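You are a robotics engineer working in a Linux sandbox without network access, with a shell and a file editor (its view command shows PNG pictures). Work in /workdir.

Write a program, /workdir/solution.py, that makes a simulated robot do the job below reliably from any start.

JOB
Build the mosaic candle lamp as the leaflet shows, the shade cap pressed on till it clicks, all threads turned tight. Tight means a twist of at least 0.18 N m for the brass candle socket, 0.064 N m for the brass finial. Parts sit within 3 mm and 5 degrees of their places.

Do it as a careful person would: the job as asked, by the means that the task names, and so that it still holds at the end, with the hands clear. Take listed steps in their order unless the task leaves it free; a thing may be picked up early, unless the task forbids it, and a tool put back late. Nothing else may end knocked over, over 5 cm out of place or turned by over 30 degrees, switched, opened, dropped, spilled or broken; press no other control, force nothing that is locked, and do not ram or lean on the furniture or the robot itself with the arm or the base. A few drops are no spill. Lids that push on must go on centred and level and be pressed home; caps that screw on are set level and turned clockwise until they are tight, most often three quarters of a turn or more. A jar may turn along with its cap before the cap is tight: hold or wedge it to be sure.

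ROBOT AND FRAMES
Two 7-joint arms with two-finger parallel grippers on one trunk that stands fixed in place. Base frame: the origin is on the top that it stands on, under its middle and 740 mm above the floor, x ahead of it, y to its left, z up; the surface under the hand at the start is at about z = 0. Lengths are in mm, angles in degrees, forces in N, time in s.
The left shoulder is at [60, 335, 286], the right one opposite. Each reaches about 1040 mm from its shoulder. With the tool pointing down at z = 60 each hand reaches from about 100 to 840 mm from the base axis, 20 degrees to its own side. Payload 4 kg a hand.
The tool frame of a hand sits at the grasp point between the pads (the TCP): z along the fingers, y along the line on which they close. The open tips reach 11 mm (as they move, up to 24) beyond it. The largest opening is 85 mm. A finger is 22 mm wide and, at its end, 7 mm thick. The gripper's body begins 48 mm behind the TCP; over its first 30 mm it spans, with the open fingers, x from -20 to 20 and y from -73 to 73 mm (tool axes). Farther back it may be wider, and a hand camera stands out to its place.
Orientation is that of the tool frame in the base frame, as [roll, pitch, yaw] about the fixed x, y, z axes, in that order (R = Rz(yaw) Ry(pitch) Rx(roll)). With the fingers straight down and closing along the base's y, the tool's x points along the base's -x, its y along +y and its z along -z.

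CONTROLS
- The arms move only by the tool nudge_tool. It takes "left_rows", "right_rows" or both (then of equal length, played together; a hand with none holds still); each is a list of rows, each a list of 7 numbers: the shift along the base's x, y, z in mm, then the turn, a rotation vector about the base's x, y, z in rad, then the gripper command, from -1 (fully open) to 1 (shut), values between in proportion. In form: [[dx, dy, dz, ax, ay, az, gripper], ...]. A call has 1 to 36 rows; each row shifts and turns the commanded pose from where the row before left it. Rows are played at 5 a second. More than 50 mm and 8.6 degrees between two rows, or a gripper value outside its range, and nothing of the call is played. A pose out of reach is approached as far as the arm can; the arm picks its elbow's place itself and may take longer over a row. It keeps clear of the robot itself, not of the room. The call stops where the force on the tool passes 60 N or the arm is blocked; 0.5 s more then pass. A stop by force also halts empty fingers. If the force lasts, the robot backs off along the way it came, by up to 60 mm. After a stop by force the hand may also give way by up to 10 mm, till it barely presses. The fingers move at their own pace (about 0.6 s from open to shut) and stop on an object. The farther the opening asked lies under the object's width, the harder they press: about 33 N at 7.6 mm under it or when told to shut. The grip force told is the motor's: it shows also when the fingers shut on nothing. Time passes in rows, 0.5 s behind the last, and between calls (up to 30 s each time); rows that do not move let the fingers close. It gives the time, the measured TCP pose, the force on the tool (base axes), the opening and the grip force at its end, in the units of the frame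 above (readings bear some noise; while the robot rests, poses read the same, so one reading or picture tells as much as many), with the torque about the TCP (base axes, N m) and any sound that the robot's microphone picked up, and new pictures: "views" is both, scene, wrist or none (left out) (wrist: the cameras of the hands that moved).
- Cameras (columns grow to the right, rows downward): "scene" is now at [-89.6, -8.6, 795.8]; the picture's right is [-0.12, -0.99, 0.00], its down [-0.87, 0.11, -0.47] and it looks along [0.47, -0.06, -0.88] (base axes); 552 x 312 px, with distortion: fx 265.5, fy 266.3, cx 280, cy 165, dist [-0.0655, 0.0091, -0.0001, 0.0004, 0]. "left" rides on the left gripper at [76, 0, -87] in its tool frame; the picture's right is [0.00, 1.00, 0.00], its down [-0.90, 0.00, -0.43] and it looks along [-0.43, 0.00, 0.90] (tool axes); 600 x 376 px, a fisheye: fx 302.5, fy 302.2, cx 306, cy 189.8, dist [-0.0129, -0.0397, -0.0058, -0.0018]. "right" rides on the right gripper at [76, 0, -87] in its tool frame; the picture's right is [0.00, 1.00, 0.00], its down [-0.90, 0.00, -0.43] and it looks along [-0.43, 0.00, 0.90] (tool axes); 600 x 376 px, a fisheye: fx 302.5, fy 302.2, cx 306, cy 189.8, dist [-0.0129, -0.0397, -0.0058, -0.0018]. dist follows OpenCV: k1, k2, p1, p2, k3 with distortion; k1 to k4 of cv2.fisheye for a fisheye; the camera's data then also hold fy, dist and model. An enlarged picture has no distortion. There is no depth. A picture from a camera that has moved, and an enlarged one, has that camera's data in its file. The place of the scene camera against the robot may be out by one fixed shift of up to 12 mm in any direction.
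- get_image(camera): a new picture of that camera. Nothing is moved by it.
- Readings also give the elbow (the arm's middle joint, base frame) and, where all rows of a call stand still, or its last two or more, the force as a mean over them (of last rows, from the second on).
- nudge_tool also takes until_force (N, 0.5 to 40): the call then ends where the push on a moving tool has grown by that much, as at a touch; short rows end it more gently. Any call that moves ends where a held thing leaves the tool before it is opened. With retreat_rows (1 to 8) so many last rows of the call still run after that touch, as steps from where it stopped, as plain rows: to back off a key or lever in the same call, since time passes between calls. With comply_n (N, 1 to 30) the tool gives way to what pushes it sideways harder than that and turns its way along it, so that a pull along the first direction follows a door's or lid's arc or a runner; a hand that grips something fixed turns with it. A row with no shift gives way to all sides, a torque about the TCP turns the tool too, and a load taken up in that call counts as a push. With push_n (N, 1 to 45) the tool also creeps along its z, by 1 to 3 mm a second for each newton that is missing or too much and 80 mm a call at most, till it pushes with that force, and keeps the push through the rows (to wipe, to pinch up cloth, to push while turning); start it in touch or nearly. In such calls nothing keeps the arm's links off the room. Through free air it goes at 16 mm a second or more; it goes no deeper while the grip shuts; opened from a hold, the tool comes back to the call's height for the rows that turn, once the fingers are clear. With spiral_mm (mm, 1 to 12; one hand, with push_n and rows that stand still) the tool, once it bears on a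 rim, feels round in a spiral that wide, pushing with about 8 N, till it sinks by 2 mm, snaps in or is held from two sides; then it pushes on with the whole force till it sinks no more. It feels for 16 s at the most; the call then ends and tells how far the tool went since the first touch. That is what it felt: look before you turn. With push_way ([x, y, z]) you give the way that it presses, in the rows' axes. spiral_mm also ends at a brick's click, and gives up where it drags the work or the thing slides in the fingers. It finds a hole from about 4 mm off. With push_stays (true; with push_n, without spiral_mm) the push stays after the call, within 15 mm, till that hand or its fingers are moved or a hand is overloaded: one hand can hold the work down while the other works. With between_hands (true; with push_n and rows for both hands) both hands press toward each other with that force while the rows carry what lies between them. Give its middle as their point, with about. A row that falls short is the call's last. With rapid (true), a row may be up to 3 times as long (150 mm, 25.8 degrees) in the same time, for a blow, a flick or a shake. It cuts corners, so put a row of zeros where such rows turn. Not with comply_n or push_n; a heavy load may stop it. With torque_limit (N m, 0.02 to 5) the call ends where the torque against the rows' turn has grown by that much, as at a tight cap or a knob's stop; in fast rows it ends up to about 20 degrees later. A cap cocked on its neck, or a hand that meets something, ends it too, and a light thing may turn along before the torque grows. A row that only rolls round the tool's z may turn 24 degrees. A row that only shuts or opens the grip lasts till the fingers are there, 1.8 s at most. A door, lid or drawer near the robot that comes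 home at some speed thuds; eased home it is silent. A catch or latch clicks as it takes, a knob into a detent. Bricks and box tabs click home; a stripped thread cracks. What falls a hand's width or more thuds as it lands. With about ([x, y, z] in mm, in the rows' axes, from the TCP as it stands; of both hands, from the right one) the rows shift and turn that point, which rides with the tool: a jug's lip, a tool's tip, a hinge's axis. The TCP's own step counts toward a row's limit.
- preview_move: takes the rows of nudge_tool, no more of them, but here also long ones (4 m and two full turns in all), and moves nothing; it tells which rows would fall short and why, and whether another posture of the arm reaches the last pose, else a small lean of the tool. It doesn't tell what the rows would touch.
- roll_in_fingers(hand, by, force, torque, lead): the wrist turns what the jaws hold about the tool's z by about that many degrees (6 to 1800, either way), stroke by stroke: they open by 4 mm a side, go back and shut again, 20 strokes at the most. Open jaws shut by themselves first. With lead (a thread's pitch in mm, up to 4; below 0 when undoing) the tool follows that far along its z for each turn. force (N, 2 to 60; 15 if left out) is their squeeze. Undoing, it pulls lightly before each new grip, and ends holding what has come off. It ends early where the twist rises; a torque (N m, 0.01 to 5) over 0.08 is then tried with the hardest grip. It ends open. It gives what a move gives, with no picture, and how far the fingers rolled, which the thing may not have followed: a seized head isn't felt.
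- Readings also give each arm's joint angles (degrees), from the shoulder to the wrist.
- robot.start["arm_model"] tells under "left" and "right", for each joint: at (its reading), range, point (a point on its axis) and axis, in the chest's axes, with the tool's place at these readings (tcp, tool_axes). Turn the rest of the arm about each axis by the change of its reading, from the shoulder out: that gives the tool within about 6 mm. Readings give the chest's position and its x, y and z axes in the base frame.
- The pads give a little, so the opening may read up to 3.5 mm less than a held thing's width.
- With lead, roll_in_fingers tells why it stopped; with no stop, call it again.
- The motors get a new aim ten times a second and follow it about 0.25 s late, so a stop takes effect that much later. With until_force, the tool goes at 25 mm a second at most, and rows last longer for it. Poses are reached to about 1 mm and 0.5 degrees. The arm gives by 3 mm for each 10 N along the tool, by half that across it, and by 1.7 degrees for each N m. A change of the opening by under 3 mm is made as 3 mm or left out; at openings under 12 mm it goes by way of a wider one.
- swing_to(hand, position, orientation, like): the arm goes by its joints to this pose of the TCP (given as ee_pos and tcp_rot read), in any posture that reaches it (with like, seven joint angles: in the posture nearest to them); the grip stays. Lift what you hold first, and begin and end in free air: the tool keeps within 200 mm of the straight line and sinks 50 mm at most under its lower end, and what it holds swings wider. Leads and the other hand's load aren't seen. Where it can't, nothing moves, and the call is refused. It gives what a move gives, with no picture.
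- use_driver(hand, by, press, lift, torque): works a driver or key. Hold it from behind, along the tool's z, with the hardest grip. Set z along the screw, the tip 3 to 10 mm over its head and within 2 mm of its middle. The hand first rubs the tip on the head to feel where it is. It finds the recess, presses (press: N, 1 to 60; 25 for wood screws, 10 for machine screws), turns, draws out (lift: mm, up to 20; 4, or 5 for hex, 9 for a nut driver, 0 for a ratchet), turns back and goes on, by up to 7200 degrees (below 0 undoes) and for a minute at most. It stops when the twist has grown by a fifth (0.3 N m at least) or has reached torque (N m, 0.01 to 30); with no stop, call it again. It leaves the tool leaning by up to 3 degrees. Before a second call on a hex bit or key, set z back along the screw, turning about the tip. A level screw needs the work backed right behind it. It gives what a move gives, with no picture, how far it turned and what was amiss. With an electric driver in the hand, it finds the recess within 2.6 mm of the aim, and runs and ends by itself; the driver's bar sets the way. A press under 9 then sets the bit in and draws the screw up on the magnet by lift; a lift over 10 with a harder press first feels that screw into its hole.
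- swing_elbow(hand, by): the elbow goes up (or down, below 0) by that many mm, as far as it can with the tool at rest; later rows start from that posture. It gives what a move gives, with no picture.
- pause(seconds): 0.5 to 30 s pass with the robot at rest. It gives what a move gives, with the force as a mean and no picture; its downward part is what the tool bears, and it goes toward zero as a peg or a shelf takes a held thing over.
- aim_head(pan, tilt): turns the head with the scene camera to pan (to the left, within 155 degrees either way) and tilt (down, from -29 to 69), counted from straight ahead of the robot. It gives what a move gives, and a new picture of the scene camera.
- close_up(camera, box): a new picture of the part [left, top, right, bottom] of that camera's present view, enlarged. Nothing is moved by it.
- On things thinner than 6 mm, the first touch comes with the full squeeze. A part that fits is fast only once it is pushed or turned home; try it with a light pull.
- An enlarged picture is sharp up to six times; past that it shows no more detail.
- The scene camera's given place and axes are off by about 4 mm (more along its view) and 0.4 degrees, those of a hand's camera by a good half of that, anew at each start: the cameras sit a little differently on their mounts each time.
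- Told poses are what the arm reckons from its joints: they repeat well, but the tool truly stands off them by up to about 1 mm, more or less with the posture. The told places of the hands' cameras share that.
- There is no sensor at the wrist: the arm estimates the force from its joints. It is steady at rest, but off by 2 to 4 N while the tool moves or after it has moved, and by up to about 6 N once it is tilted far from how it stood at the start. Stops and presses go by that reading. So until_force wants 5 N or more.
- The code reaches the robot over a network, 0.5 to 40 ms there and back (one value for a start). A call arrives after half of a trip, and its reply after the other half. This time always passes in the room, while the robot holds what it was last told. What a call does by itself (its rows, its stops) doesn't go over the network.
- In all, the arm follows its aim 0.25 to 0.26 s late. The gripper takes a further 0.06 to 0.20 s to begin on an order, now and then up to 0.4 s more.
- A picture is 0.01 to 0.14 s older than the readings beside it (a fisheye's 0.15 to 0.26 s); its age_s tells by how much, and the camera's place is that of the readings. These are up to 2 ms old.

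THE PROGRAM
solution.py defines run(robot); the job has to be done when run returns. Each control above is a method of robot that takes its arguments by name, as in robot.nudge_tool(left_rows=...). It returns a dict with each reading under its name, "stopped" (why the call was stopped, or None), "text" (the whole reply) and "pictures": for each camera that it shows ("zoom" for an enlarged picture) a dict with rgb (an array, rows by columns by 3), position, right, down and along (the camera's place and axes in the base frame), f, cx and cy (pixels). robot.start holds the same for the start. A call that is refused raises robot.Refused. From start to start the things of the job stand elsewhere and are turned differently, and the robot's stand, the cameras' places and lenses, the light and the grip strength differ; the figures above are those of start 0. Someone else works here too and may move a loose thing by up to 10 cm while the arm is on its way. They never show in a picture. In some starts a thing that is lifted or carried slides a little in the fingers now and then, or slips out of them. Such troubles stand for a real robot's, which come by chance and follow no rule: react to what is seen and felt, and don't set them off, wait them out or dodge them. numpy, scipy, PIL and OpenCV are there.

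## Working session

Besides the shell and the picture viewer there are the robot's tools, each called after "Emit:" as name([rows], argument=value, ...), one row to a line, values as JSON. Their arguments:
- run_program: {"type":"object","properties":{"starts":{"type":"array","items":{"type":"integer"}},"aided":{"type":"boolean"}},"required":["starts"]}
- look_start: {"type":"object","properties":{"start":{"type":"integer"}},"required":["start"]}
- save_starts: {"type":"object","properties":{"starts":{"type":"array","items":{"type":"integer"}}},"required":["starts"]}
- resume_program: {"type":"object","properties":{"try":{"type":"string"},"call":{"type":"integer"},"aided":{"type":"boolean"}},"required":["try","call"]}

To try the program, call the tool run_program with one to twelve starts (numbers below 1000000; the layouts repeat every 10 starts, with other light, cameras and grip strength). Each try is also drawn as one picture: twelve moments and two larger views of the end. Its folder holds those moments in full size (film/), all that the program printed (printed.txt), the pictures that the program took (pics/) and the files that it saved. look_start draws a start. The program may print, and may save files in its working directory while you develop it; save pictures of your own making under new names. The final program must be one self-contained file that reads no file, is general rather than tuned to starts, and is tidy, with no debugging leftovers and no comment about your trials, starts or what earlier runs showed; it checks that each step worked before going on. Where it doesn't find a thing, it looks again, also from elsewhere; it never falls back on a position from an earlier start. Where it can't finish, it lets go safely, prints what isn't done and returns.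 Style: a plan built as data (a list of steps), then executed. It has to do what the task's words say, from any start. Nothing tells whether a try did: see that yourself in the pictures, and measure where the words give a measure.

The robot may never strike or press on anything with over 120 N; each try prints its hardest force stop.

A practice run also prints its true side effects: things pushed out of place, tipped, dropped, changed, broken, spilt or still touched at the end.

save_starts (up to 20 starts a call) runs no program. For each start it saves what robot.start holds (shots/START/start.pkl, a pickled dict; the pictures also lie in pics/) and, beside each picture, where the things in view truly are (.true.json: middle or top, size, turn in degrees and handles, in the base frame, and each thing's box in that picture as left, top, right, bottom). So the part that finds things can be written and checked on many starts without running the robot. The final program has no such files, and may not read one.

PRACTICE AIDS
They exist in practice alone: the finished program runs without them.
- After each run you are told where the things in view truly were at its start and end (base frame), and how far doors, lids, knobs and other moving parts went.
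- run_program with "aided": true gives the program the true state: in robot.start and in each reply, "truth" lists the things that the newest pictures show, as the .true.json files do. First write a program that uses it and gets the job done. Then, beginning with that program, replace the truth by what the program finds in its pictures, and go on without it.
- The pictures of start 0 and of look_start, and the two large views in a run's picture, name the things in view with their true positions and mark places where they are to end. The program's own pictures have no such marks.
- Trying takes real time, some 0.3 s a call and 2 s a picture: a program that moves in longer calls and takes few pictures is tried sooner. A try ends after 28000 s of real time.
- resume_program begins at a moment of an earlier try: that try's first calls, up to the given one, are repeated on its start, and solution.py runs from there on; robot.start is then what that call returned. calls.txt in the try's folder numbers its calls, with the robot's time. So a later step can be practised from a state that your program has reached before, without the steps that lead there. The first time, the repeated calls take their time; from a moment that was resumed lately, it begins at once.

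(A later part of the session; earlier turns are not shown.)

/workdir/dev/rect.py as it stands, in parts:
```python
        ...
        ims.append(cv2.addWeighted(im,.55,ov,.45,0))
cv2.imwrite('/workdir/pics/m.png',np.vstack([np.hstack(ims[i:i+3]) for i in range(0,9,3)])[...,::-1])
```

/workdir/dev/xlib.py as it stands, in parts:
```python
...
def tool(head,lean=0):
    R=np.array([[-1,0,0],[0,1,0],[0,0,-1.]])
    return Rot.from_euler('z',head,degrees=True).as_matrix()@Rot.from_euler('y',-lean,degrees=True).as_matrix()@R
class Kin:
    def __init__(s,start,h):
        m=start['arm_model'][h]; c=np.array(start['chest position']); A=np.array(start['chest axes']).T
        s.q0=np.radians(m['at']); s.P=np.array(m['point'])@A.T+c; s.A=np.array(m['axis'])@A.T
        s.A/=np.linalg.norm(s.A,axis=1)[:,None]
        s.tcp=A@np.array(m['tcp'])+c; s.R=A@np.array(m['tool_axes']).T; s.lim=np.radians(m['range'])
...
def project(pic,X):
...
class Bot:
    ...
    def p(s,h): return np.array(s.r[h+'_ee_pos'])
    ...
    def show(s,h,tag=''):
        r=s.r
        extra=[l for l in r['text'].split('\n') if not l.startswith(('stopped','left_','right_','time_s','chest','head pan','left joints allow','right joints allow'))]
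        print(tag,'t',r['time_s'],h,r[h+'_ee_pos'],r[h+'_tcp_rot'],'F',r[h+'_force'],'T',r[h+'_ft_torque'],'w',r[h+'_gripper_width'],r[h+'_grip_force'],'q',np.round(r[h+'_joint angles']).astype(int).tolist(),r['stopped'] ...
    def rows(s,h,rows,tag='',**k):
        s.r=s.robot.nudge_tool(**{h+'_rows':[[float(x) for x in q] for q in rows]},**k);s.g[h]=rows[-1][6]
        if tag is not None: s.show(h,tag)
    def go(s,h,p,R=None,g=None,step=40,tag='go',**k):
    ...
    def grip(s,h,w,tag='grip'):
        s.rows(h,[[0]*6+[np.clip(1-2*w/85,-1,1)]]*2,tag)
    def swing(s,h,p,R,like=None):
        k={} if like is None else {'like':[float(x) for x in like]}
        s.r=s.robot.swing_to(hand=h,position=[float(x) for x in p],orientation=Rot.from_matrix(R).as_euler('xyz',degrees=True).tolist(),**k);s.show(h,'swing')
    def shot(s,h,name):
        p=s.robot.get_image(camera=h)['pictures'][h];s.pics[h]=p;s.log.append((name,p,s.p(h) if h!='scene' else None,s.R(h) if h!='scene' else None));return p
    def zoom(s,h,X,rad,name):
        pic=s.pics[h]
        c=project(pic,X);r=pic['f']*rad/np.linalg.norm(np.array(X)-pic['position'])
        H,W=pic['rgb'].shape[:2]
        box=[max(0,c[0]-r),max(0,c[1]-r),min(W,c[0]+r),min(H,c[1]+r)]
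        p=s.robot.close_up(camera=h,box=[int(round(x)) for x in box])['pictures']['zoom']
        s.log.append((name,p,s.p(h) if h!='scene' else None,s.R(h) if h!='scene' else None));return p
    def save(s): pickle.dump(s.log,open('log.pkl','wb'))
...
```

Emit:
resume_program(try="011_start0", call=177, aided=true)

```text
start 0: the program ran to its end; ended at 725 s after 19 calls; force stops 0; side effects: none; picture: runs/012_start0/film.png
truly, at the start (base frame, mm): brass lamp foot middle [443.0, -140.0, 68.0], turned 146.0 degrees; brass dome middle [670.0, -230.0, 12.0], turned 109.0 degrees; blue bead middle [315.0, 72.0, 9.0], turned 103.0 degrees; brass baluster middle [544.0, -317.0, 22.0], turned 120.0 degrees; red bead middle [591.0, -65.0, 9.0], turned 107.0 degrees; brass shade ring middle [252.0, -23.0, 8.0], turned 169.0 degrees; short lamp candle middle [480.0, -271.0, 19.0], turned 161.0 degrees; mosaic lamp shade middle [136.0, 51.0, 59.0], turned 145.0 degrees; brass candle socket middle [235.0, 103.0, 15.0], turned -77.0 degrees; brass shade cap middle [612.0, -389.0, 18.0], turned -74.0 degrees; brass finial middle [338.0, -93.0, 20.0], turned -16.0 degrees; leaflet middle [368.0, -370.0, 133.0], turned 132.0 degrees
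truly, at the end (base frame, mm): brass lamp foot middle [443.0, -140.0, 68.0], turned 146.0 degrees; brass dome middle [443.0, -139.0, 30.0], turned 106.0 degrees; blue bead middle [443.0, -139.0, 51.0], turned 113.0 degrees; brass baluster middle [443.0, -139.0, 82.0], turned 71.0 degrees; red bead middle [443.0, -139.0, 113.0], turned 108.0 degrees; brass shade ring middle [443.0, -140.0, 129.0], turned 167.0 degrees; mosaic lamp shade middle [442.0, -141.0, 185.0], turned 126.0 degrees; brass shade cap middle [442.0, -141.0, 251.0], turned -132.0 degrees; brass finial middle [442.0, -141.0, 280.0], turned -57.0 degrees; leaflet middle [368.0, -370.0, 133.0], turned 132.0 degrees
truly, parts that move: pide box lid flap turns from 90 (shut) to 0 (open) degrees: 0 at the start, 0 to 0 on the way, 0 at the end
, 86, 0, 77, -27]  ['fingers rolled: 360.0', 'strokes: 4']
[('p foot', 146.0, [0.0, 136.0], 0), ('e ring', 167.0, [122.0, 137.0], 0), (' shade', 99.0, [126.0, 244.0], 0), ('de cap', -159.0, [233.0, 269.0], 0), ('finial', -58.0, [263.0, 302.0], 0)]
roll t 564.4 right [442.8, -139.5, 298.5] [-179.7, 1.4, -0.8] F [-1.5, -1.3, 1.1] T [0.28, -0.21, 0.01] w 36.4 0.0 q [22, 18, -5, 86, 1, 77, -28]  ['fingers rolled: 360.0', 'strokes: 4']
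[('p foot', 146.0, [0.0, 136.0], 0), ('e ring', 167.0, [122.0, 137.0], 0), (' shade', 85.0, [126.0, 244.0], 0), ('de cap', -173.0, [233.0, 269.0], 0), ('finial', -57.0, [262.0, 301.0], 0)]
roll t 596.3 right [443.2, -140.6, 298.7] [-179.7, 1.9, -0.9] F [-2.4, 0.1, 0.1] T [0.01, -0.29, 0.03] w 36.4 0.1 q [22, 18, -5, 86, 1, 77, -28]  ['fingers rolled: 360.0', 'strokes: 4']
[('p foot', 146.0, [0.0, 136.0], 0), ('e ring', 167.0, [122.0, 137.0], 0), (' shade', 70.0, [126.0, 244.0], 0), ('de cap', 172.0, [233.0, 269.0], 0), ('finial', -57.0, [261.0, 300.0], 0)]
roll t 628.5 right [444.3, -141.4, 298.8] [-179.7, 1.9, -0.9] F [-1.3, 1.4, -0.6] T [0.0, 0.06, 0.0] w 37.2 0.0 q [21, 18, -6, 86, 1, 77, -28]  ['fingers rolled: 360.0', 'strokes: 4']
[('p foot', 146.0, [0.0, 136.0], 0), ('e ring', 167.0, [122.0, 137.0], 0), (' shade', 56.0, [126.0, 244.0], 0), ('de cap', 158.0, [233.0, 269.0], 0), ('finial', -57.0, [260.0, 299.0], 0)]
roll t 661.0 right [444.2, -140.1, 299.3] [-179.0, 2.5, -1.2] F [0.1, 0.3, 1.4] T [-0.04, -0.02, -0.17] w 37.6 0.1 q [21, 19, -6, 86, 0, 78, -27]  ['fingers rolled: 360.0', 'strokes: 4']
[('p foot', 146.0, [0.0, 136.0], 0), ('e ring', 167.0, [122.0, 137.0], 0), (' shade', 124.0, [126.0, 244.0], 0), ('de cap', -134.0, [233.0, 269.0], 0), ('finial', -57.0, [260.0, 299.0], 0)]
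roll t 692.9 right [446.1, -141.9, 300.5] [-178.8, 2.4, -1.5] F [-1.8, 0.4, 1.1] T [0.03, -0.11, 0.08] w 37.6 0.0 q [20, 19, -5, 85, 0, 78, -27]  ['fingers rolled: 360.0', 'strokes: 4']
[('p foot', 146.0, [0.0, 136.0], 0), ('e ring', 167.0, [122.0, 137.0], 0), (' shade', 125.0, [126.0, 244.0], 0), ('de cap', -133.0, [233.0, 269.0], 0), ('finial', -57.0, [260.0, 299.0], 0)]
roll t 725.1 right [447.7, -141.9, 302.2] [-178.3, 2.9, -1.4] F [-1.6, 1.7, 1.6] T [-0.38, -0.18, 0.0] w 37.6 0.0 q [20, 19, -5, 85, -1, 78, -26]  ['fingers rolled: 360.0', 'strokes: 4']
[('p foot', 146.0, [0.0, 136.0], 0), ('e ring', 167.0, [122.0, 137.0], 0), (' shade', 126.0, [126.0, 244.0], 0), ('de cap', -132.0, [233.0, 269.0], 0), ('finial', -57.0, [260.0, 299.0], 0)]
```

```bash
cd /workdir; cat runs/012*/printed.txt | cut -c1-330 | head -12; cat runs/012*/calls.txt | tail -20
```

```text
[('p foot', 146.0, [0.0, 136.0], 0), ('e ring', 167.0, [122.0, 137.0], 0), (' shade', 144.0, [126.0, 244.0], 0), ('de cap', -114.0, [233.0, 269.0], 0), ('finial', -56.0, [266.0, 305.0], 0)]
roll t 467.5 right [442.4, -140.2, 300.2] [179.8, 0.6, -0.1] F [-0.7, 1.8, 0.3] T [-0.17, -0.07, 0.2] w 36.0 0.1 q [26, 17, 0, 87, 0, 76, -26]  ['fingers rolled: 360.0', 'strokes: 4']
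[('p foot', 146.0, [0.0, 136.0], 0), ('e ring', 167.0, [122.0, 137.0], 0), (' shade', 122.0, [126.0, 244.0], 0), ('de cap', -136.0, [233.0, 269.0], 0), ('finial', -57.0, [265.0, 304.0], 0)]
roll t 499.8 right [442.6, -139.6, 299.5] [179.8, 1.0, -0.5] F [-1.3, 1.7, 1.2] T [-0.15, -0.01, 0.01] w 36.0 0.1 q [24, 18, -2, 86, 0, 77, -27]  ['fingers rolled: 360.0', 'strokes: 4']
[('p foot', 146.0, [0.0, 136.0], 0), ('e ring', 167.0, [122.0, 137.0], 0), (' shade', 110.0, [126.0, 244.0], 0), ('de cap', -148.0, [233.0, 269.0], 0), ('finial', -57.0, [264.0, 303.0], 0)]
roll t 532.1 right [442.9, -139.5, 299.1] [-179.8, 1.3, -0.7] F [-1.6, 0.3, -0.1] T [0.05, -0.36, -0.02] w 36.0 0.1 q [23, 18, -4, 86, 0, 77, -27]  ['fingers rolled: 360.0', 'strokes: 4']
[('p foot', 146.0, [0.0, 136.0], 0), ('e ring', 167.0, [122.0, 137.0], 0), (' shade', 99.0, [126.0, 244.0], 0), ('de cap', -159.0, [233.0, 269.0], 0), ('finial', -58.0, [263.0, 302.0], 0)]
roll t 564.4 right [442.8, -139.5, 298.5] [-179.7, 1.4, -0.8] F [-1.5, -1.3, 1.1] T [0.28, -0.21, 0.01] w 36.4 0.0 q [22, 18, -5, 86, 1, 77, -28]  ['fingers rolled: 360.0', 'strokes: 4']
[('p foot', 146.0, [0.0, 136.0], 0), ('e ring', 167.0, [122.0, 137.0], 0), (' shade', 85.0, [126.0, 244.0], 0), ('de cap', -173.0, [233.0, 269.0], 0), ('finial', -57.0, [262.0, 301.0], 0)]
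roll t 596.3 right [443.2, -140.6, 298.7] [-179.7, 1.9, -0.9] F [-2.4, 0.1, 0.1] T [0.01, -0.29, 0.03] w 36.4 0.1 q [22, 18, -5, 86, 1, 77, -28]  ['fingers rolled: 360.0', 'strokes: 4']
[('p foot', 146.0, [0.0, 136.0], 0), ('e ring', 167.0, [122.0, 137.0], 0), (' shade', 70.0, [126.0, 244.0], 0), ('de cap', 172.0, [233.0, 269.0], 0), ('finial', -57.0, [261.0, 300.0], 0)]
roll t 628.5 right [444.3, -141.4, 298.8] [-179.7, 1.9, -0.9] F [-1.3, 1.4, -0.6] T [0.0, 0.06, 0.0] w 37.2 0.0 q [21, 18, -6, 86, 1, 77, -28]  ['fingers rolled: 360.0', 'strokes: 4']
177 435.5 s nudge_tool
178 435.5 s get_image
179 467.5 s roll_in_fingers
180 467.5 s get_image
181 499.8 s roll_in_fingers
182 499.9 s get_image
183 532.1 s roll_in_fingers
184 532.2 s get_image
185 564.4 s roll_in_fingers
186 564.4 s get_image
187 596.3 s roll_in_fingers
188 596.3 s get_image
189 628.5 s roll_in_fingers
190 628.5 s get_image
191 661.0 s roll_in_fingers
192 661.0 s get_image
193 692.9 s roll_in_fingers
194 692.9 s get_image
195 725.1 s roll_in_fingers
196 725.2 s get_image
```

```bash
cd /workdir; cat > dev/e8.py <<'E'
def run(robot):
    b=Bot(robot)
    b.go('left',[450,300,344])
    b.swing('left',[450,200,300.],tool(-90,90),[-24,58,1,109,-66,96,-11])
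    b.go('right',[465,-280,347],tool(-90))
    b.go('right',[450,-200,220],tool(-179))
    b.go('right',[450,-200,170],tool(180))
    b.shot('left','l')
    b.zoom('left',[450,-200,290],190,'g_side')
    b.go('right',[450,-200,170],tool(90))
    b.zoom('left',[450,-200,290],190,'g_front')
    b.grip('right',45)
    b.zoom('left',[450,-200,290],190,'g_front45')
    b.grip('right',20)
    b.zoom('left',[450,-200,290],190,'g_front20')
    b.log.append(('poses',{'rgb':np.zeros((5,5,3),np.uint8)},b.p('right'),None))
    b.go('right',[450,-300,300])
    b.go('left',[450,200,130])
    b.shot('left','l')
    b.zoom('left',[443,-140,30],75,'foot')
    b.zoom('left',[136,51,60],90,'shade')
    b.go('left',[450,200,300])
    b.shot('left','l')
    b.save()
E
cat dev/xlib.py dev/e8.py > solution.py
cat > dev/leaf.py <<'E'
import sys,json; sys.path.insert(0,'/workdir/dev')
from xlib import *
ims=[]
for s in range(10):
    st=pickle.load(open(f'/workdir/shots/{s}/start.pkl','rb'))
    t=[t for t in json.load(open(f'/workdir/shots/{s}/pics/000_scene.true.json'))['things'] if t['name']=='leaflet'][0]
    a=np.radians(t['yaw']);u=np.array([np.cos(a),np.sin(a),0]);n=np.array([np.sin(a),-np.cos(a),0]);c=np.array([*t['centre'][:2],0])
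    U,V=np.meshgrid(np.linspace(-230,230,460),np.linspace(1.08,-.08,340))
    P=c+U[...,None]*u+(96.5-134*V[...,None])*n+V[...,None]*[0,0,265]
    row=[]
    for cam in('left','right'):
        uv=project(st['pictures'][cam],P).astype(np.float32)
        row.append(cv2.remap(st['pictures'][cam]['rgb'],uv[...,0],uv[...,1],cv2.INTER_CUBIC))
    ims.append(np.hstack(row))
cv2.imwrite('/workdir/pics/m2.png',np.vstack([np.hstack(ims[i:i+2]) for i in range(0,10,2)])[...,::-1])
E
python3 dev/leaf.py
```

```text
(no output)
```

Emit:
run_program(starts=[0])

```text
start 0: the program ran to its end; ended at 31 s after 20 calls; force stops 0; side effects: none; picture: runs/013_start0/film.png
truly, at the start (base frame, mm): brass lamp foot middle [443.0, -140.0, 68.0], turned 146.0 degrees; brass dome middle [670.0, -230.0, 12.0], turned 109.0 degrees; blue bead middle [315.0, 72.0, 9.0], turned 103.0 degrees; brass baluster middle [544.0, -317.0, 22.0], turned 120.0 degrees; red bead middle [591.0, -65.0, 9.0], turned 107.0 degrees; brass shade ring middle [252.0, -23.0, 8.0], turned 169.0 degrees; short lamp candle middle [480.0, -271.0, 19.0], turned 161.0 degrees; mosaic lamp shade middle [136.0, 51.0, 59.0], turned 145.0 degrees; brass candle socket middle [235.0, 103.0, 15.0], turned -77.0 degrees; brass shade cap middle [612.0, -389.0, 18.0], turned -74.0 degrees; brass finial middle [338.0, -93.0, 20.0], turned -16.0 degrees; leaflet middle [368.0, -370.0, 133.0], turned 132.0 degrees
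truly, at the end (base frame, mm): brass lamp foot middle [443.0, -140.0, 68.0], turned 146.0 degrees; brass dome middle [670.0, -230.0, 12.0], turned 109.0 degrees; blue bead middle [315.0, 72.0, 9.0], turned 103.0 degrees; brass baluster middle [544.0, -317.0, 22.0], turned 120.0 degrees; red bead middle [591.0, -65.0, 9.0], turned 107.0 degrees; brass shade ring middle [252.0, -23.0, 8.0], turned 169.0 degrees; short lamp candle middle [480.0, -271.0, 19.0], turned 161.0 degrees; mosaic lamp shade middle [136.0, 51.0, 59.0], turned 145.0 degrees; brass candle socket middle [235.0, 103.0, 15.0], turned -77.0 degrees; brass shade cap middle [612.0, -389.0, 18.0], turned -74.0 degrees; brass finial middle [338.0, -93.0, 20.0], turned -16.0 degrees; leaflet middle [368.0, -370.0, 133.0], turned 132.0 degrees
go t 1.8 left [450.0, 300.1, 344.1] [-179.9, 0.0, -179.9] F [0.1, -0.1, 0.7] T [0.04, -0.02, 0.04] w 85.2 0.0 q [-23, 14, -35, 86, 8, 82, 168]  
swing t 12.1 left [449.5, 199.7, 299.9] [66.8, 90.0, -23.3] F [-0.2, 3.4, -0.1] T [0.14, 0.19, -0.04] w 85.2 0.1 q [-29, 45, -6, 110, -66, 97, -24]  
go t 15.2 right [465.5, -279.3, 347.1] [179.9, 0.1, 90.1] F [-0.8, 0.6, 1.1] T [-0.11, 0.04, 0.0] w 85.2 0.1 q [-27, 19, -48, 83, 14, 84, 69]  
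go t 18.4 right [449.8, -200.7, 220.1] [-179.9, 0.0, 0.7] F [-0.8, 0.0, 1.2] T [0.03, -0.17, 0.13] w 85.2 0.0 q [-3, 22, -29, 100, 12, 62, -29]  
go t 19.5 right [449.4, -200.0, 170.0] [-179.9, -0.1, 0.3] F [-0.4, 0.4, 0.3] T [-0.04, 0.08, 0.11] w 85.2 0.1 q [-1, 26, -27, 105, 14, 53, -32]  
go t 22.7 right [451.2, -200.4, 170.0] [-179.9, 0.0, -90.3] F [-0.2, -0.2, 0.8] T [-0.07, 0.12, 0.01] w 85.2 0.0 q [15, 23, -4, 105, 2, 52, -111]  
grip t 24.1 right [451.2, -200.4, 169.9] [-179.9, 0.0, -90.2] F [-0.2, -0.2, 0.8] T [-0.06, 0.13, 0.02] w 45.1 0.0 q [15, 23, -4, 105, 2, 52, -111]  
grip t 25.4 right [451.2, -200.4, 169.9] [-179.9, 0.0, -90.2] F [-0.3, -0.2, 0.7] T [-0.07, 0.11, 0.02] w 20.4 0.0 q [15, 23, -4, 105, 2, 52, -111]  
go t 27.2 right [449.4, -299.6, 300.4] [180.0, -0.1, -90.2] F [0.3, 0.4, -0.9] T [0.18, 0.19, 0.1] w 20.4 0.0 q [4, 12, -1, 94, 0, 74, -95]  
go t 28.9 left [449.9, 200.0, 130.2] [48.8, 89.9, -41.3] F [2.3, 3.7, 1.7] T [0.38, 0.34, -0.32] w 85.2 0.0 q [-28, 69, -5, 104, -63, 90, -8]  
go t 30.8 left [450.2, 200.7, 300.5] [101.9, 90.0, 11.9] F [1.0, 2.3, 0.6] T [0.18, 0.26, -0.21] w 85.2 0.1 q [-29, 45, -7, 110, -66, 96, -25]
```

```bash
cd /workdir; cat > dev/rect2.py <<'E'
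import sys; sys.path.insert(0,'/workdir/dev')
from xlib import *
L=pickle.load(open('/workdir/runs/013_start0/log.pkl','rb'))
def rect(p,c,u,xr,zr,S,st):
    X,Zz=np.meshgrid(np.arange(-xr,xr,1/S),np.arange(zr[1],zr[0],-1/S))
    P=np.array(c)+X[...,None]*u+Zz[...,None]*[0,0,1]
    uv=project(p,P).astype(np.float32)
    im=cv2.remap(p['rgb'],uv[...,0],uv[...,1],cv2.INTER_CUBIC);ov=im.copy()
    for x in range(-(xr//st)*st,xr,st): cv2.line(ov,(int((x+xr)*S),0),(int((x+xr)*S),2000),(0,255,255),1);cv2.putText(ov,str(x),(int((x+xr)*S),12),0,.35,(255,255,255),1)
    for z in range(zr[0]//st*st,zr[1],st): cv2.line(ov,(0,int((zr[1]-z)*S)),(2000,int((zr[1]-z)*S)),(0,255,255),1); cv2.putText(ov,str(z),(0,int((zr[1]-z)*S)),0,.4,(255,255,255),1)
    return cv2.addWeighted(im,.5,ov,.5,0)
D={n:p for n,p,_,_ in L}
a=np.hstack([rect(D[n],[450,-200,170],np.array([1,0,0]),120,(-30,330),1.9,20) for n in('g_side','g_front','g_front45','g_front20')])
v=np.array([136,51,0])-D['shade']['position'];u=np.array([-v[1],v[0],0])/np.hypot(*v[:2])
b=np.hstack([rect(D['foot'],[443,-140,0],np.array([1,0,0]),70,(-10,125),5.5,10),rect(D['shade'],[136,51,0],u,70,(-10,125),5.5,10)])
b=np.pad(b,((0,0),(0,a.shape[1]-b.shape[1]),(0,0)))
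cv2.imwrite('/workdir/pics/m.png',np.vstack([a,b])[...,::-1])
E
python3 dev/rect2.py
```

```text
(no output)
```

View /workdir/pics/m.png

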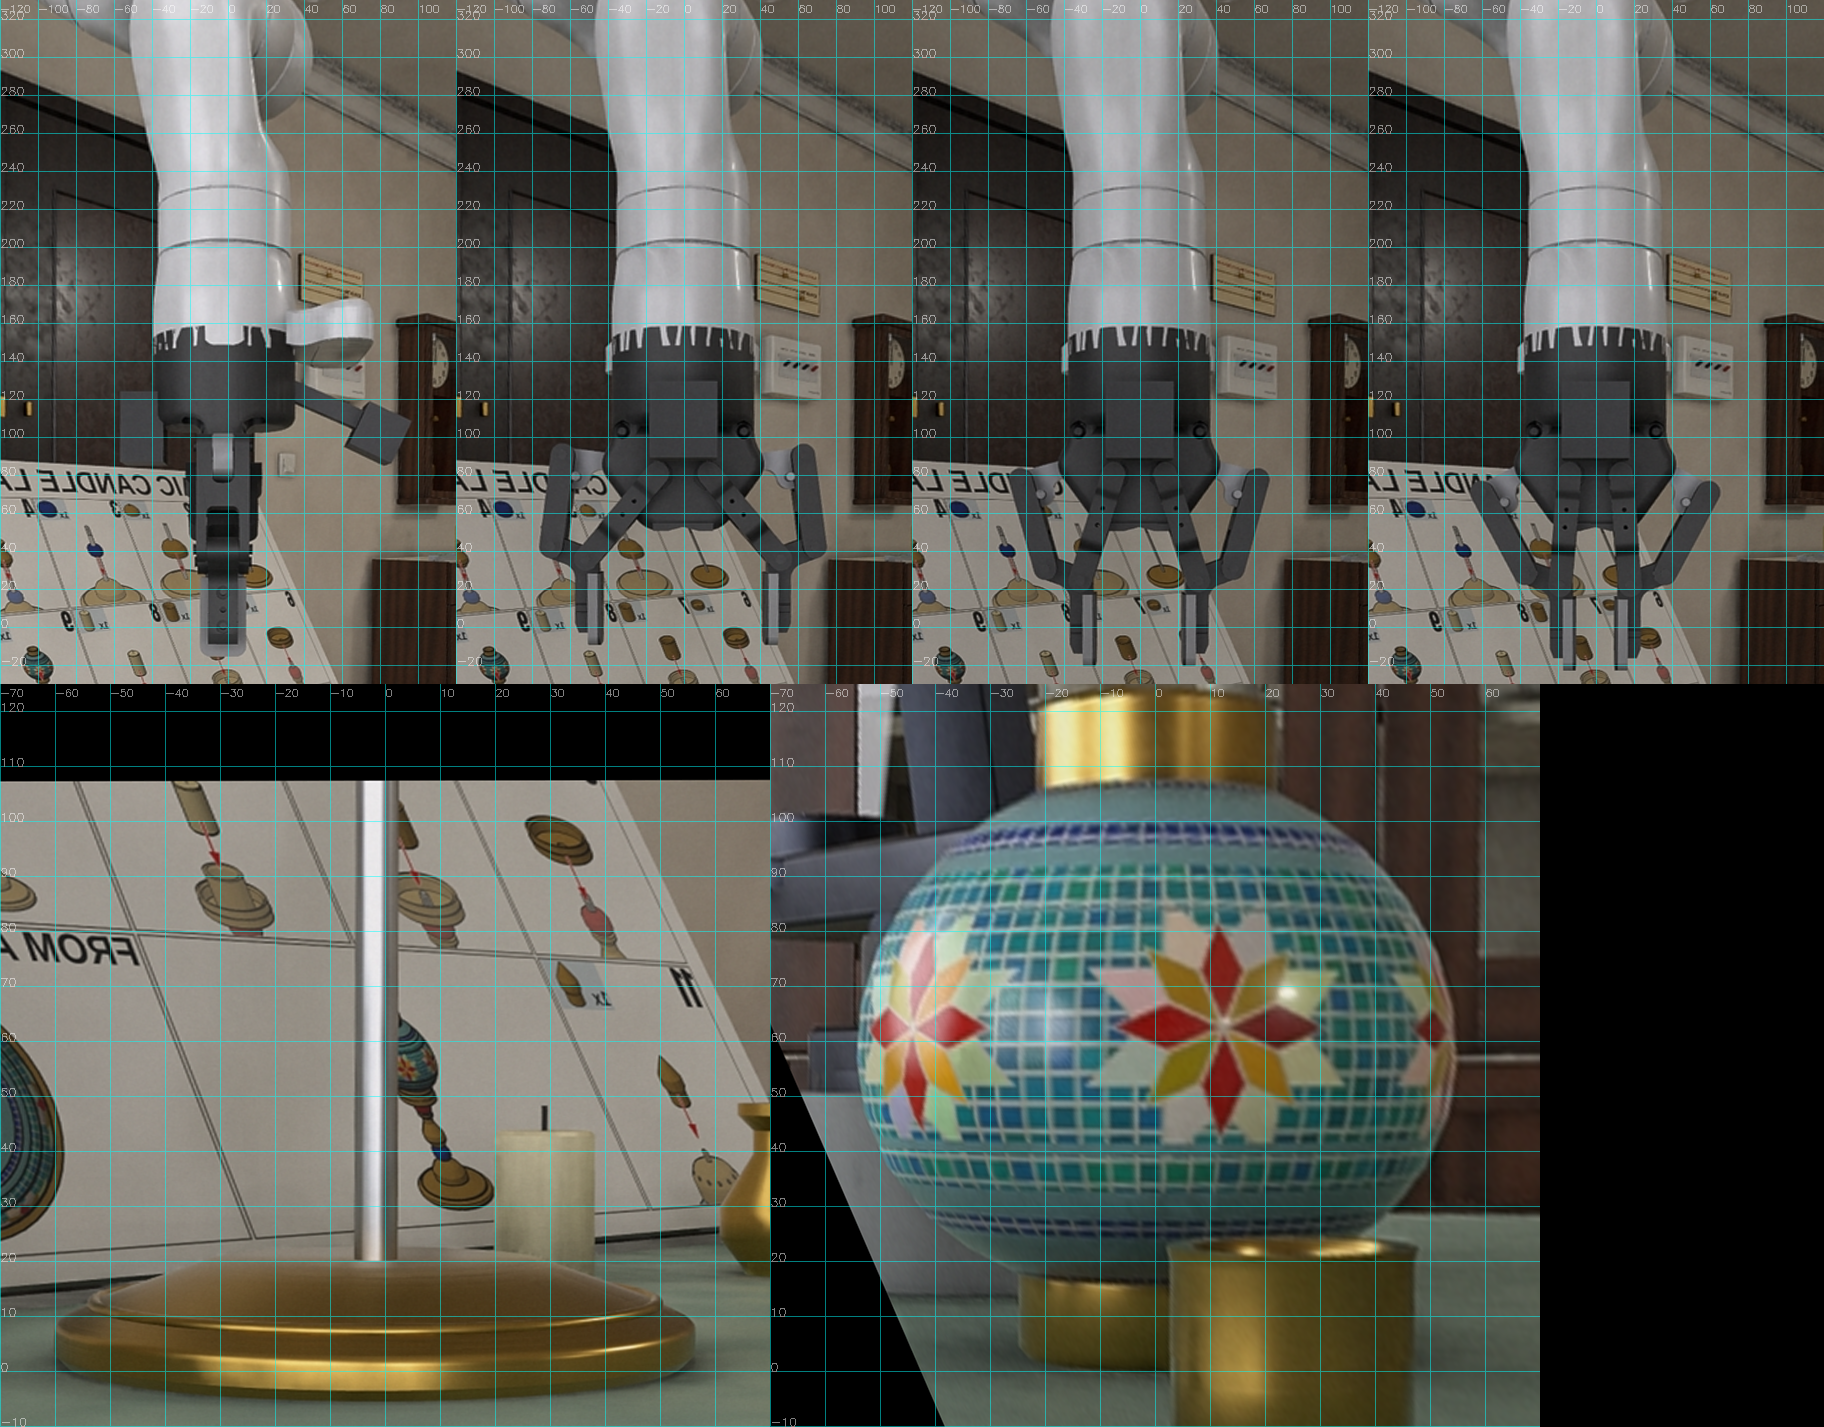

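View /workdir/pics/m2.png

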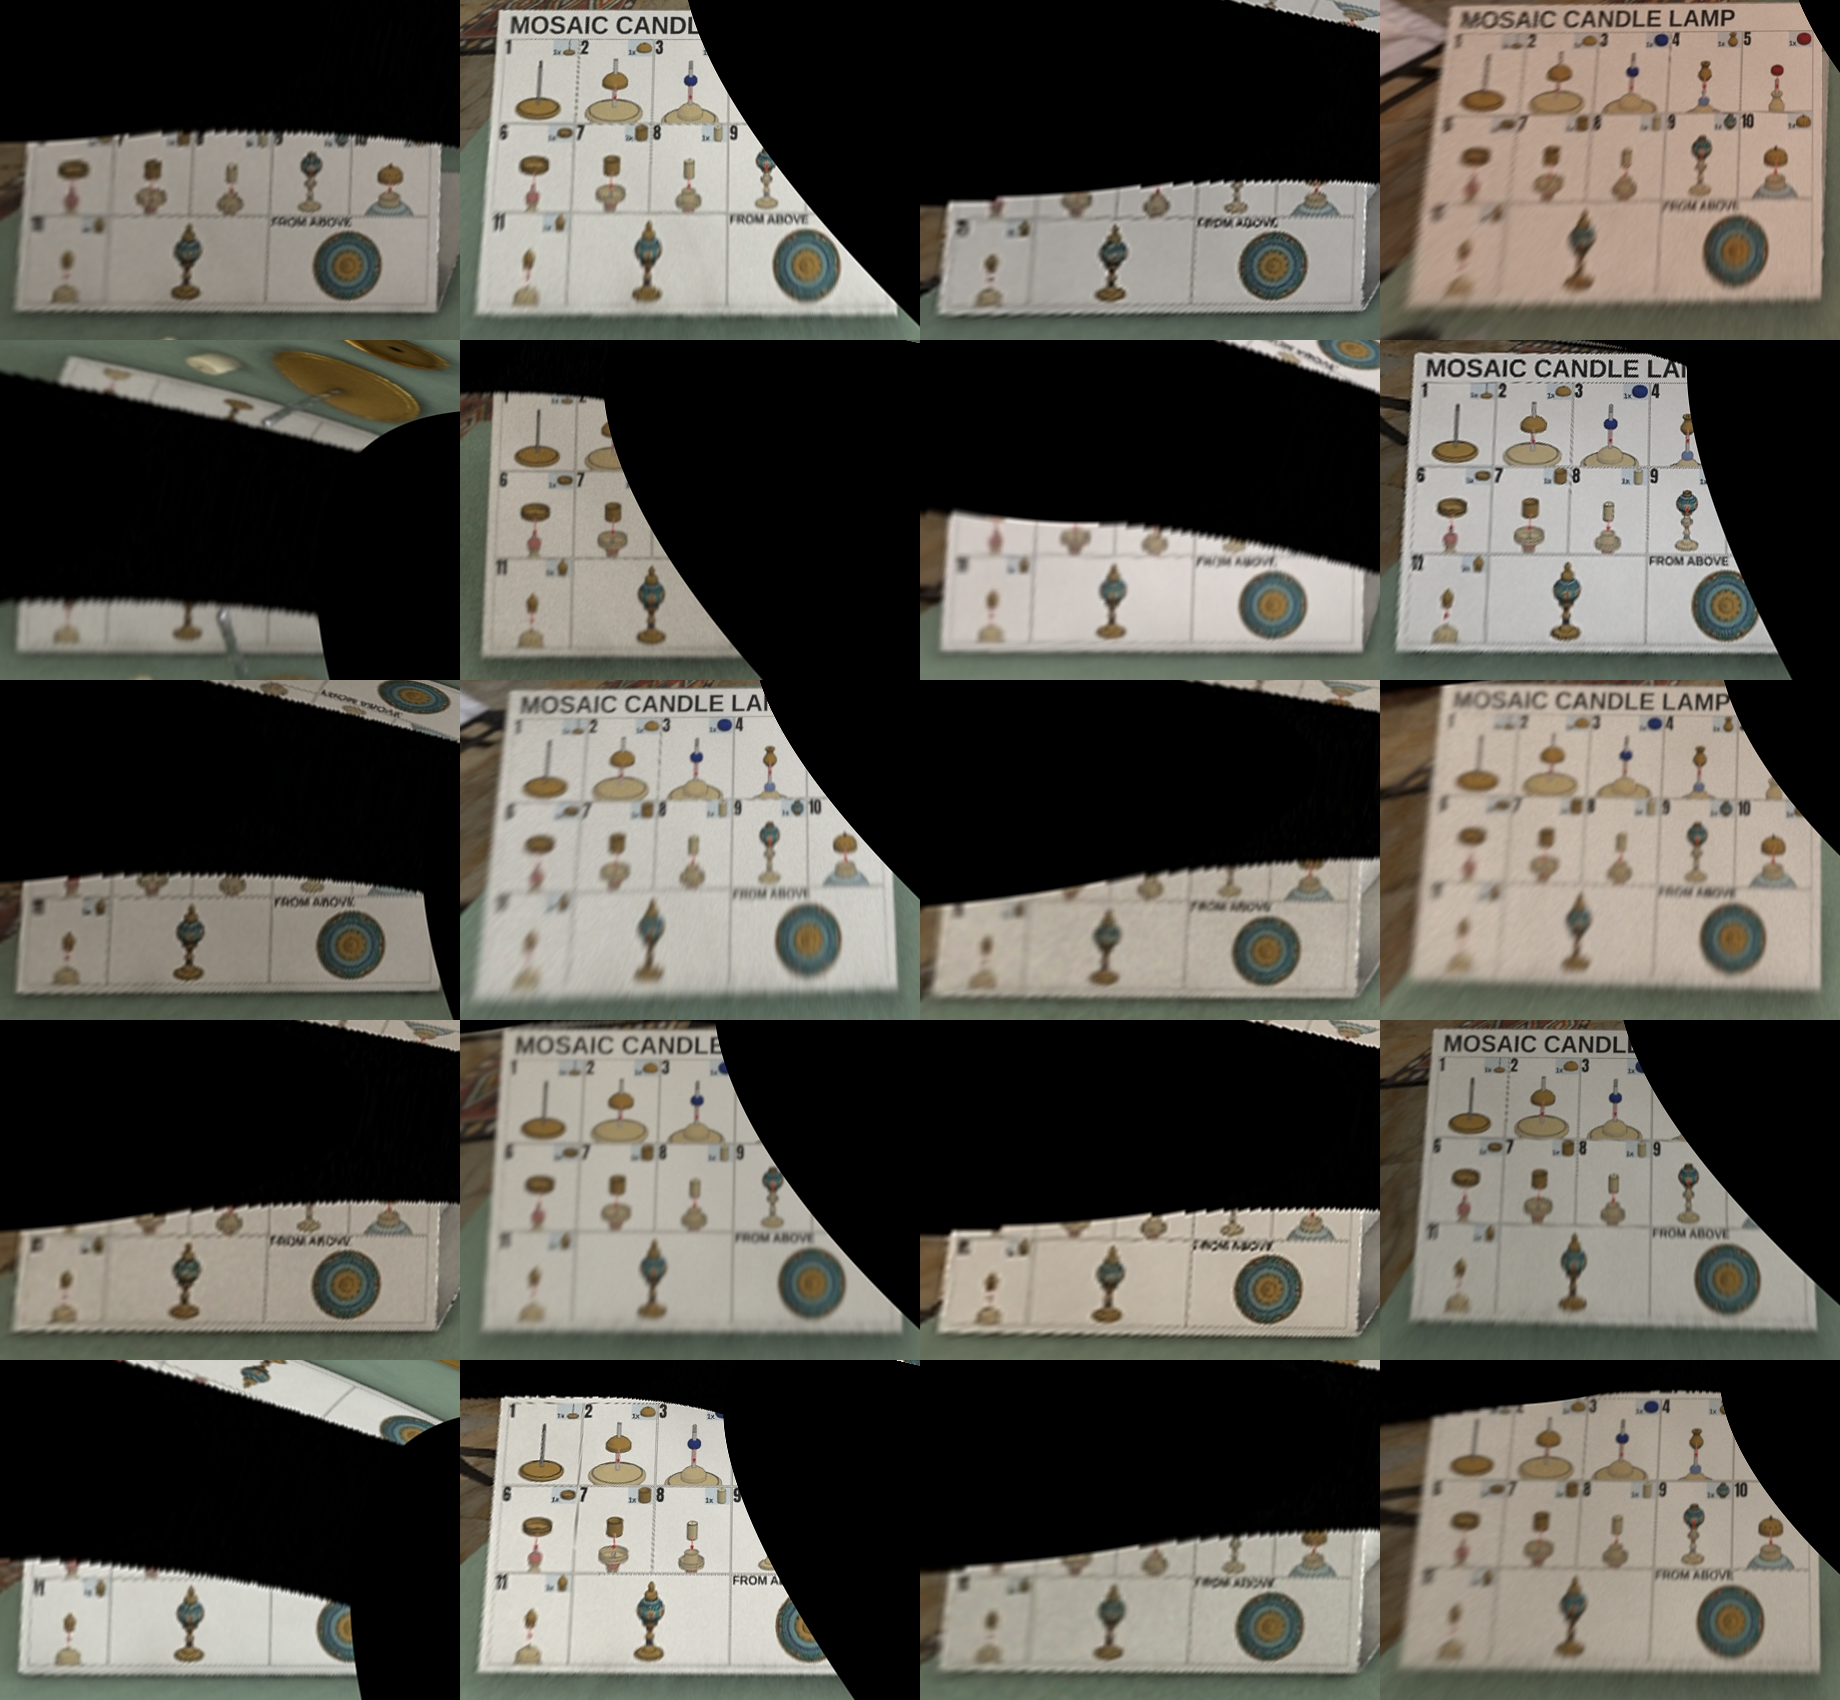

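```bash
cd /workdir; cat > dev/e9.py <<'E'
def run(robot):
    b=Bot(robot);b.g['right']=1-2*36/85
    F=np.array([443,-139.5])
    def tr(*names):
        r=robot.get_image(camera='left')
        return [(t['name'][-6:],t['yaw'],t['foot_top_z'],t['tilt']) for t in r['truth'] if any(n in t['name'] for n in names)]
    def tq():
        return np.round(np.mean([robot.pause(seconds=.5)['right_ft_torque'][2] for _ in range(3)]),3)
    N=('finial','cap','lamp shade')
    b.go('right',[*F,297],tool(180))
    b.go('left',[443,-40,241],tool(-90,90))
    b.go('left',[443,-139.5,241],tool(-90,90),step=10)
    b.grip('left',0)
    print(tr(*N))
    b.grip('right',0)
    print(tr(*N))
    for i in range(45):
        b.rows('right',[[0,0,0,0,0,-np.radians(3),1],[0]*6+[1]],tag=None)
        print(i,b.r['right_tcp_rot'][2],b.r['right_ft_torque'][2],tq(),b.r['left_ft_torque'][2],b.r['right_gripper_width'],b.r['stopped'],b.r.get('heard'),tr(*N) if i%3==2 else '')
    b.show('right')
E
cat dev/xlib.py dev/e9.py > solution.py
```

```text
(no output)
```

Emit:
resume_program(try="012_start0", call=189, aided=true)

```text
start 0: the program ran to its end; ended at 819 s after 202 calls; force stops 0; side effects: mosaic crown is still touched; mosaic finial is still touched; picture: runs/014_start0/film.png
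truly, at the start (base frame, mm): brass lamp foot middle [443.0, -140.0, 68.0], turned 146.0 degrees; brass dome middle [670.0, -230.0, 12.0], turned 109.0 degrees; blue bead middle [315.0, 72.0, 9.0], turned 103.0 degrees; brass baluster middle [544.0, -317.0, 22.0], turned 120.0 degrees; red bead middle [591.0, -65.0, 9.0], turned 107.0 degrees; brass shade ring middle [252.0, -23.0, 8.0], turned 169.0 degrees; short lamp candle middle [480.0, -271.0, 19.0], turned 161.0 degrees; mosaic lamp shade middle [136.0, 51.0, 59.0], turned 145.0 degrees; brass candle socket middle [235.0, 103.0, 15.0], turned -77.0 degrees; brass shade cap middle [612.0, -389.0, 18.0], turned -74.0 degrees; brass finial middle [338.0, -93.0, 20.0], turned -16.0 degrees; leaflet middle [368.0, -370.0, 133.0], turned 132.0 degrees
truly, at the end (base frame, mm): brass lamp foot middle [443.0, -140.0, 68.0], turned 146.0 degrees; brass dome middle [443.0, -139.0, 30.0], turned 106.0 degrees; brass baluster middle [443.0, -139.0, 82.0], turned 71.0 degrees; red bead middle [443.0, -139.0, 113.0], turned 108.0 degrees; brass shade ring middle [443.0, -140.0, 129.0], turned 167.0 degrees; mosaic lamp shade middle [443.0, -141.0, 185.0], turned 56.0 degrees; brass shade cap middle [442.0, -140.0, 251.0], turned 158.0 degrees; brass finial middle [442.0, -140.0, 280.0], turned -144.0 degrees; leaflet middle [368.0, -370.0, 133.0], turned 132.0 degrees
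04 0.04 -0.53 24.4 None None 
17 -54.1 0.06 0.037 -0.48 24.4 None None [(' shade', 57.0, [126.0, 244.0], 0), ('de cap', 159.0, [233.0, 269.0], 0), ('finial', -111.0, [260.0, 299.0], 0)]
18 -57.2 0.0 -0.007 -0.41 24.4 None None 
19 -59.9 -0.12 -0.127 -0.28 24.4 None None 
20 -63.2 -0.01 -0.05 -0.28 24.4 None None [(' shade', 57.0, [126.0, 244.0], 0), ('de cap', 159.0, [233.0, 269.0], 0), ('finial', -120.0, [260.0, 299.0], 0)]
21 -66.0 0.09 0.08 -0.39 24.4 None None 
22 -69.1 0.02 0.003 -0.13 24.4 None None 
23 -72.1 0.1 0.09 -0.29 24.4 None None [(' shade', 57.0, [125.0, 245.0], 0), ('de cap', 159.0, [233.0, 269.0], 0), ('finial', -129.0, [260.0, 299.0], 1)]
24 -75.1 0.18 0.177 -0.27 24.4 None None 
25 -78.1 0.12 0.133 -0.31 24.4 None None 
26 -81.0 0.15 0.153 -0.31 24.4 None None [(' shade', 57.0, [125.0, 245.0], 0), ('de cap', 159.0, [233.0, 269.0], 1), ('finial', -138.0, [260.0, 299.0], 1)]
27 -84.0 0.12 0.11 -0.36 24.4 None None 
28 -87.0 0.15 0.147 -0.35 24.4 None None 
29 -89.7 0.27 0.247 -0.54 24.4 None None [(' shade', 56.0, [126.0, 244.0], 0), ('de cap', 158.0, [233.0, 269.0], 0), ('finial', -144.0, [260.0, 299.0], 0)]
30 -92.5 0.26 0.167 -0.63 24.8 None None 
31 -95.7 0.26 0.213 -0.6 24.8 None None 
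32 -98.7 0.23 0.173 -0.54 24.8 None None [(' shade', 56.0, [126.0, 244.0], 0), ('de cap', 158.0, [233.0, 269.0], 0), ('finial', -144.0, [260.0, 299.0], 0)]
33 -101.9 0.19 0.073 -0.48 24.8 None None 
34 -104.7 0.13 0.047 -0.46 24.8 None None 
35 -107.8 0.23 0.207 -0.51 24.4 None None [(' shade', 57.0, [126.0, 244.0], 0), ('de cap', 158.0, [233.0, 269.0], 0), ('finial', -144.0, [260.0, 299.0], 0)]
36 -110.6 0.33 0.283 -0.47 24.4 None None 
37 -113.5 0.35 0.18 -0.64 24.4 None None 
38 -116.6 0.38 0.343 -0.65 24.8 None None [(' shade', 56.0, [126.0, 244.0], 0), ('de cap', 158.0, [233.0, 269.0], 0), ('finial', -144.0, [260.0, 299.0], 0)]
39 -119.4 0.32 0.227 -0.45 24.8 None None 
40 -122.7 0.18 0.087 -0.4 24.8 None None 
41 -125.5 0.03 0.007 -0.52 24.8 None None [(' shade', 57.0, [126.0, 244.0], 0), ('de cap', 158.0, [233.0, 269.0], 0), ('finial', -144.0, [260.0, 299.0], 0)]
42 -128.8 0.23 0.143 -0.49 24.8 None None 
43 -131.8 0.33 0.217 -0.61 24.4 None None 
44 -134.7 0.25 0.153 -0.64 24.4 None None [(' shade', 56.0, [126.0, 244.0], 0), ('de cap', 158.0, [233.0, 269.0], 0), ('finial', -144.0, [260.0, 299.0], 0)]
 t 816.2 right [443.3, -139.3, 296.2] [-179.9, 0.3, -134.7] F [1.0, 0.5, 1.4] T [-0.14, 0.0, 0.25] w 24.4 33.0 q [39, 17, 18, 89, -5, 75, -156]
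```

```bash
cd /workdir; cat runs/014*/printed.txt | cut -c1-230 | head -24
```

```text
go t 629.4 right [442.7, -139.3, 296.7] [-179.9, 0.1, 0.0] F [-1.2, 1.0, 0.0] T [0.11, -0.05, 0.01] w 37.6 0.0 q [22, 17, -6, 88, 2, 75, -28]  
go t 631.5 left [442.7, -40.7, 240.0] [-103.2, 90.0, 166.7] F [1.6, 4.7, 1.8] T [0.45, 0.27, -0.3] w 85.2 0.1 q [0, 52, -12, 118, -96, 79, -10]  
go t 634.3 left [442.7, -139.3, 241.4] [62.0, 90.0, -28.1] F [1.6, 2.5, 1.8] T [0.47, 0.35, -0.41] w 85.2 0.1 q [11, 54, -16, 112, -108, 72, -10]  
grip t 636.1 left [442.6, -138.9, 241.5] [-81.2, 90.0, -171.4] F [1.8, 2.7, 2.1] T [0.48, 0.31, -0.46] w 52.0 32.6 q [11, 54, -16, 112, -108, 73, -10]  
[(' shade', 56.0, [126.0, 244.0], 0), ('de cap', 158.0, [233.0, 269.0], 0), ('finial', -57.0, [260.0, 299.0], 0)]
grip t 637.5 right [443.0, -140.0, 297.0] [-180.0, 0.1, -0.1] F [-1.0, -1.5, 0.8] T [0.08, -0.1, 0.0] w 24.4 33.0 q [22, 17, -6, 88, 2, 75, -28]  
[(' shade', 56.0, [126.0, 244.0], 0), ('de cap', 158.0, [233.0, 269.0], 0), ('finial', -57.0, [260.0, 299.0], 0)]
0 -3.2 0.09 0.077 -0.32 24.4 None None 
1 -6.2 0.1 0.083 -0.33 24.4 None None 
2 -9.2 0.08 0.093 -0.34 24.4 None None [(' shade', 56.0, [126.0, 244.0], 0), ('de cap', 158.0, [233.0, 269.0], 0), ('finial', -66.0, [260.0, 299.0], 0)]
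3 -11.8 0.1 0.083 -0.33 24.4 None None 
4 -15.0 0.09 0.077 -0.28 24.4 None None 
5 -18.0 0.09 0.093 -0.2 24.4 None None [(' shade', 56.0, [126.0, 244.0], 0), ('de cap', 158.0, [233.0, 269.0], 0), ('finial', -75.0, [260.0, 299.0], 0)]
6 -21.3 0.03 0.017 -0.32 24.4 None None 
7 -24.0 0.08 0.04 -0.53 24.4 None None 
8 -27.1 0.07 0.073 -0.41 24.4 None None [(' shade', 56.0, [126.0, 244.0], 0), ('de cap', 158.0, [233.0, 269.0], 0), ('finial', -84.0, [260.0, 299.0], 0)]
9 -30.3 0.09 0.08 -0.4 24.4 None None 
10 -33.3 0.01 0.023 -0.39 24.4 None None 
11 -35.8 -0.01 -0.007 -0.4 24.4 None None [(' shade', 56.0, [126.0, 244.0], 0), ('de cap', 158.0, [233.0, 269.0], 0), ('finial', -93.0, [260.0, 299.0], 0)]
12 -38.9 0.03 0.037 -0.46 24.4 None None 
13 -42.1 0.12 0.147 -0.46 24.4 None None 
14 -44.9 0.07 0.073 -0.46 24.4 None None [(' shade', 57.0, [126.0, 244.0], 0), ('de cap', 158.0, [233.0, 269.0], 0), ('finial', -102.0, [260.0, 299.0], 0)]
15 -48.1 0.07 0.06 -0.53 24.4 None None 
16 -51.2 0.04 0.04 -0.53 24.4 None None 
```

```bash
cd /workdir; ls dev runs; grep -n "" runs/014*/calls.txt | sed -n '188,200p'; cat > dev/e10.py <<'E'
def run(robot):
    b=Bot(robot);b.g['right']=1;b.g['left']=1
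    def tr(*names):
        r=robot.get_image(camera='left')
        return [(t['name'][-6:],t['yaw'],t['foot_top_z'],t['tilt']) for t in r['truth'] if any(n in t['name'] for n in names)]
    N=('finial','cap')
    b.grip('right',34)
    b.rows('right',[[0,0,0,0,0,.4,b.g['right']]]*3)
    for f,tq in [(15,.07),(15,.07),(15,.12),(15,.12),(15,.2),(30,.3),(60,.6),(60,2)]:
        b.r=robot.roll_in_fingers(hand='right',by=150,force=f,torque=tq,lead=1.0)
        b.show('right','roll %g %g'%(f,tq))
        print(tr(*N))
E
cat dev/xlib.py dev/e10.py > solution.py
```

```text
dev:
e1.py
e2.py
e3.py
e4.py
e5.py
e6.py
e7.py
e8.py
e9.py
leaf.py
mont.py
rect.py
rect2.py
xlib.py

runs:
002_start1
003_start0
004_start0
005_start0
006_start0
007_start0
008_start0
009_start0
010_start0
011_start0
012_start0
013_start0
014_start0
188:188 596.3 s get_image
189:189 628.5 s roll_in_fingers
190:190 629.4 s nudge_tool
191:191 631.5 s nudge_tool
192:192 634.3 s nudge_tool
193:193 636.1 s nudge_tool
194:194 636.1 s get_image
195:195 637.5 s nudge_tool
196:196 637.5 s get_image
197:197 638.4 s nudge_tool
198:198 639.5 s pause
199:199 640.5 s pause
200:200 641.5 s pause
```

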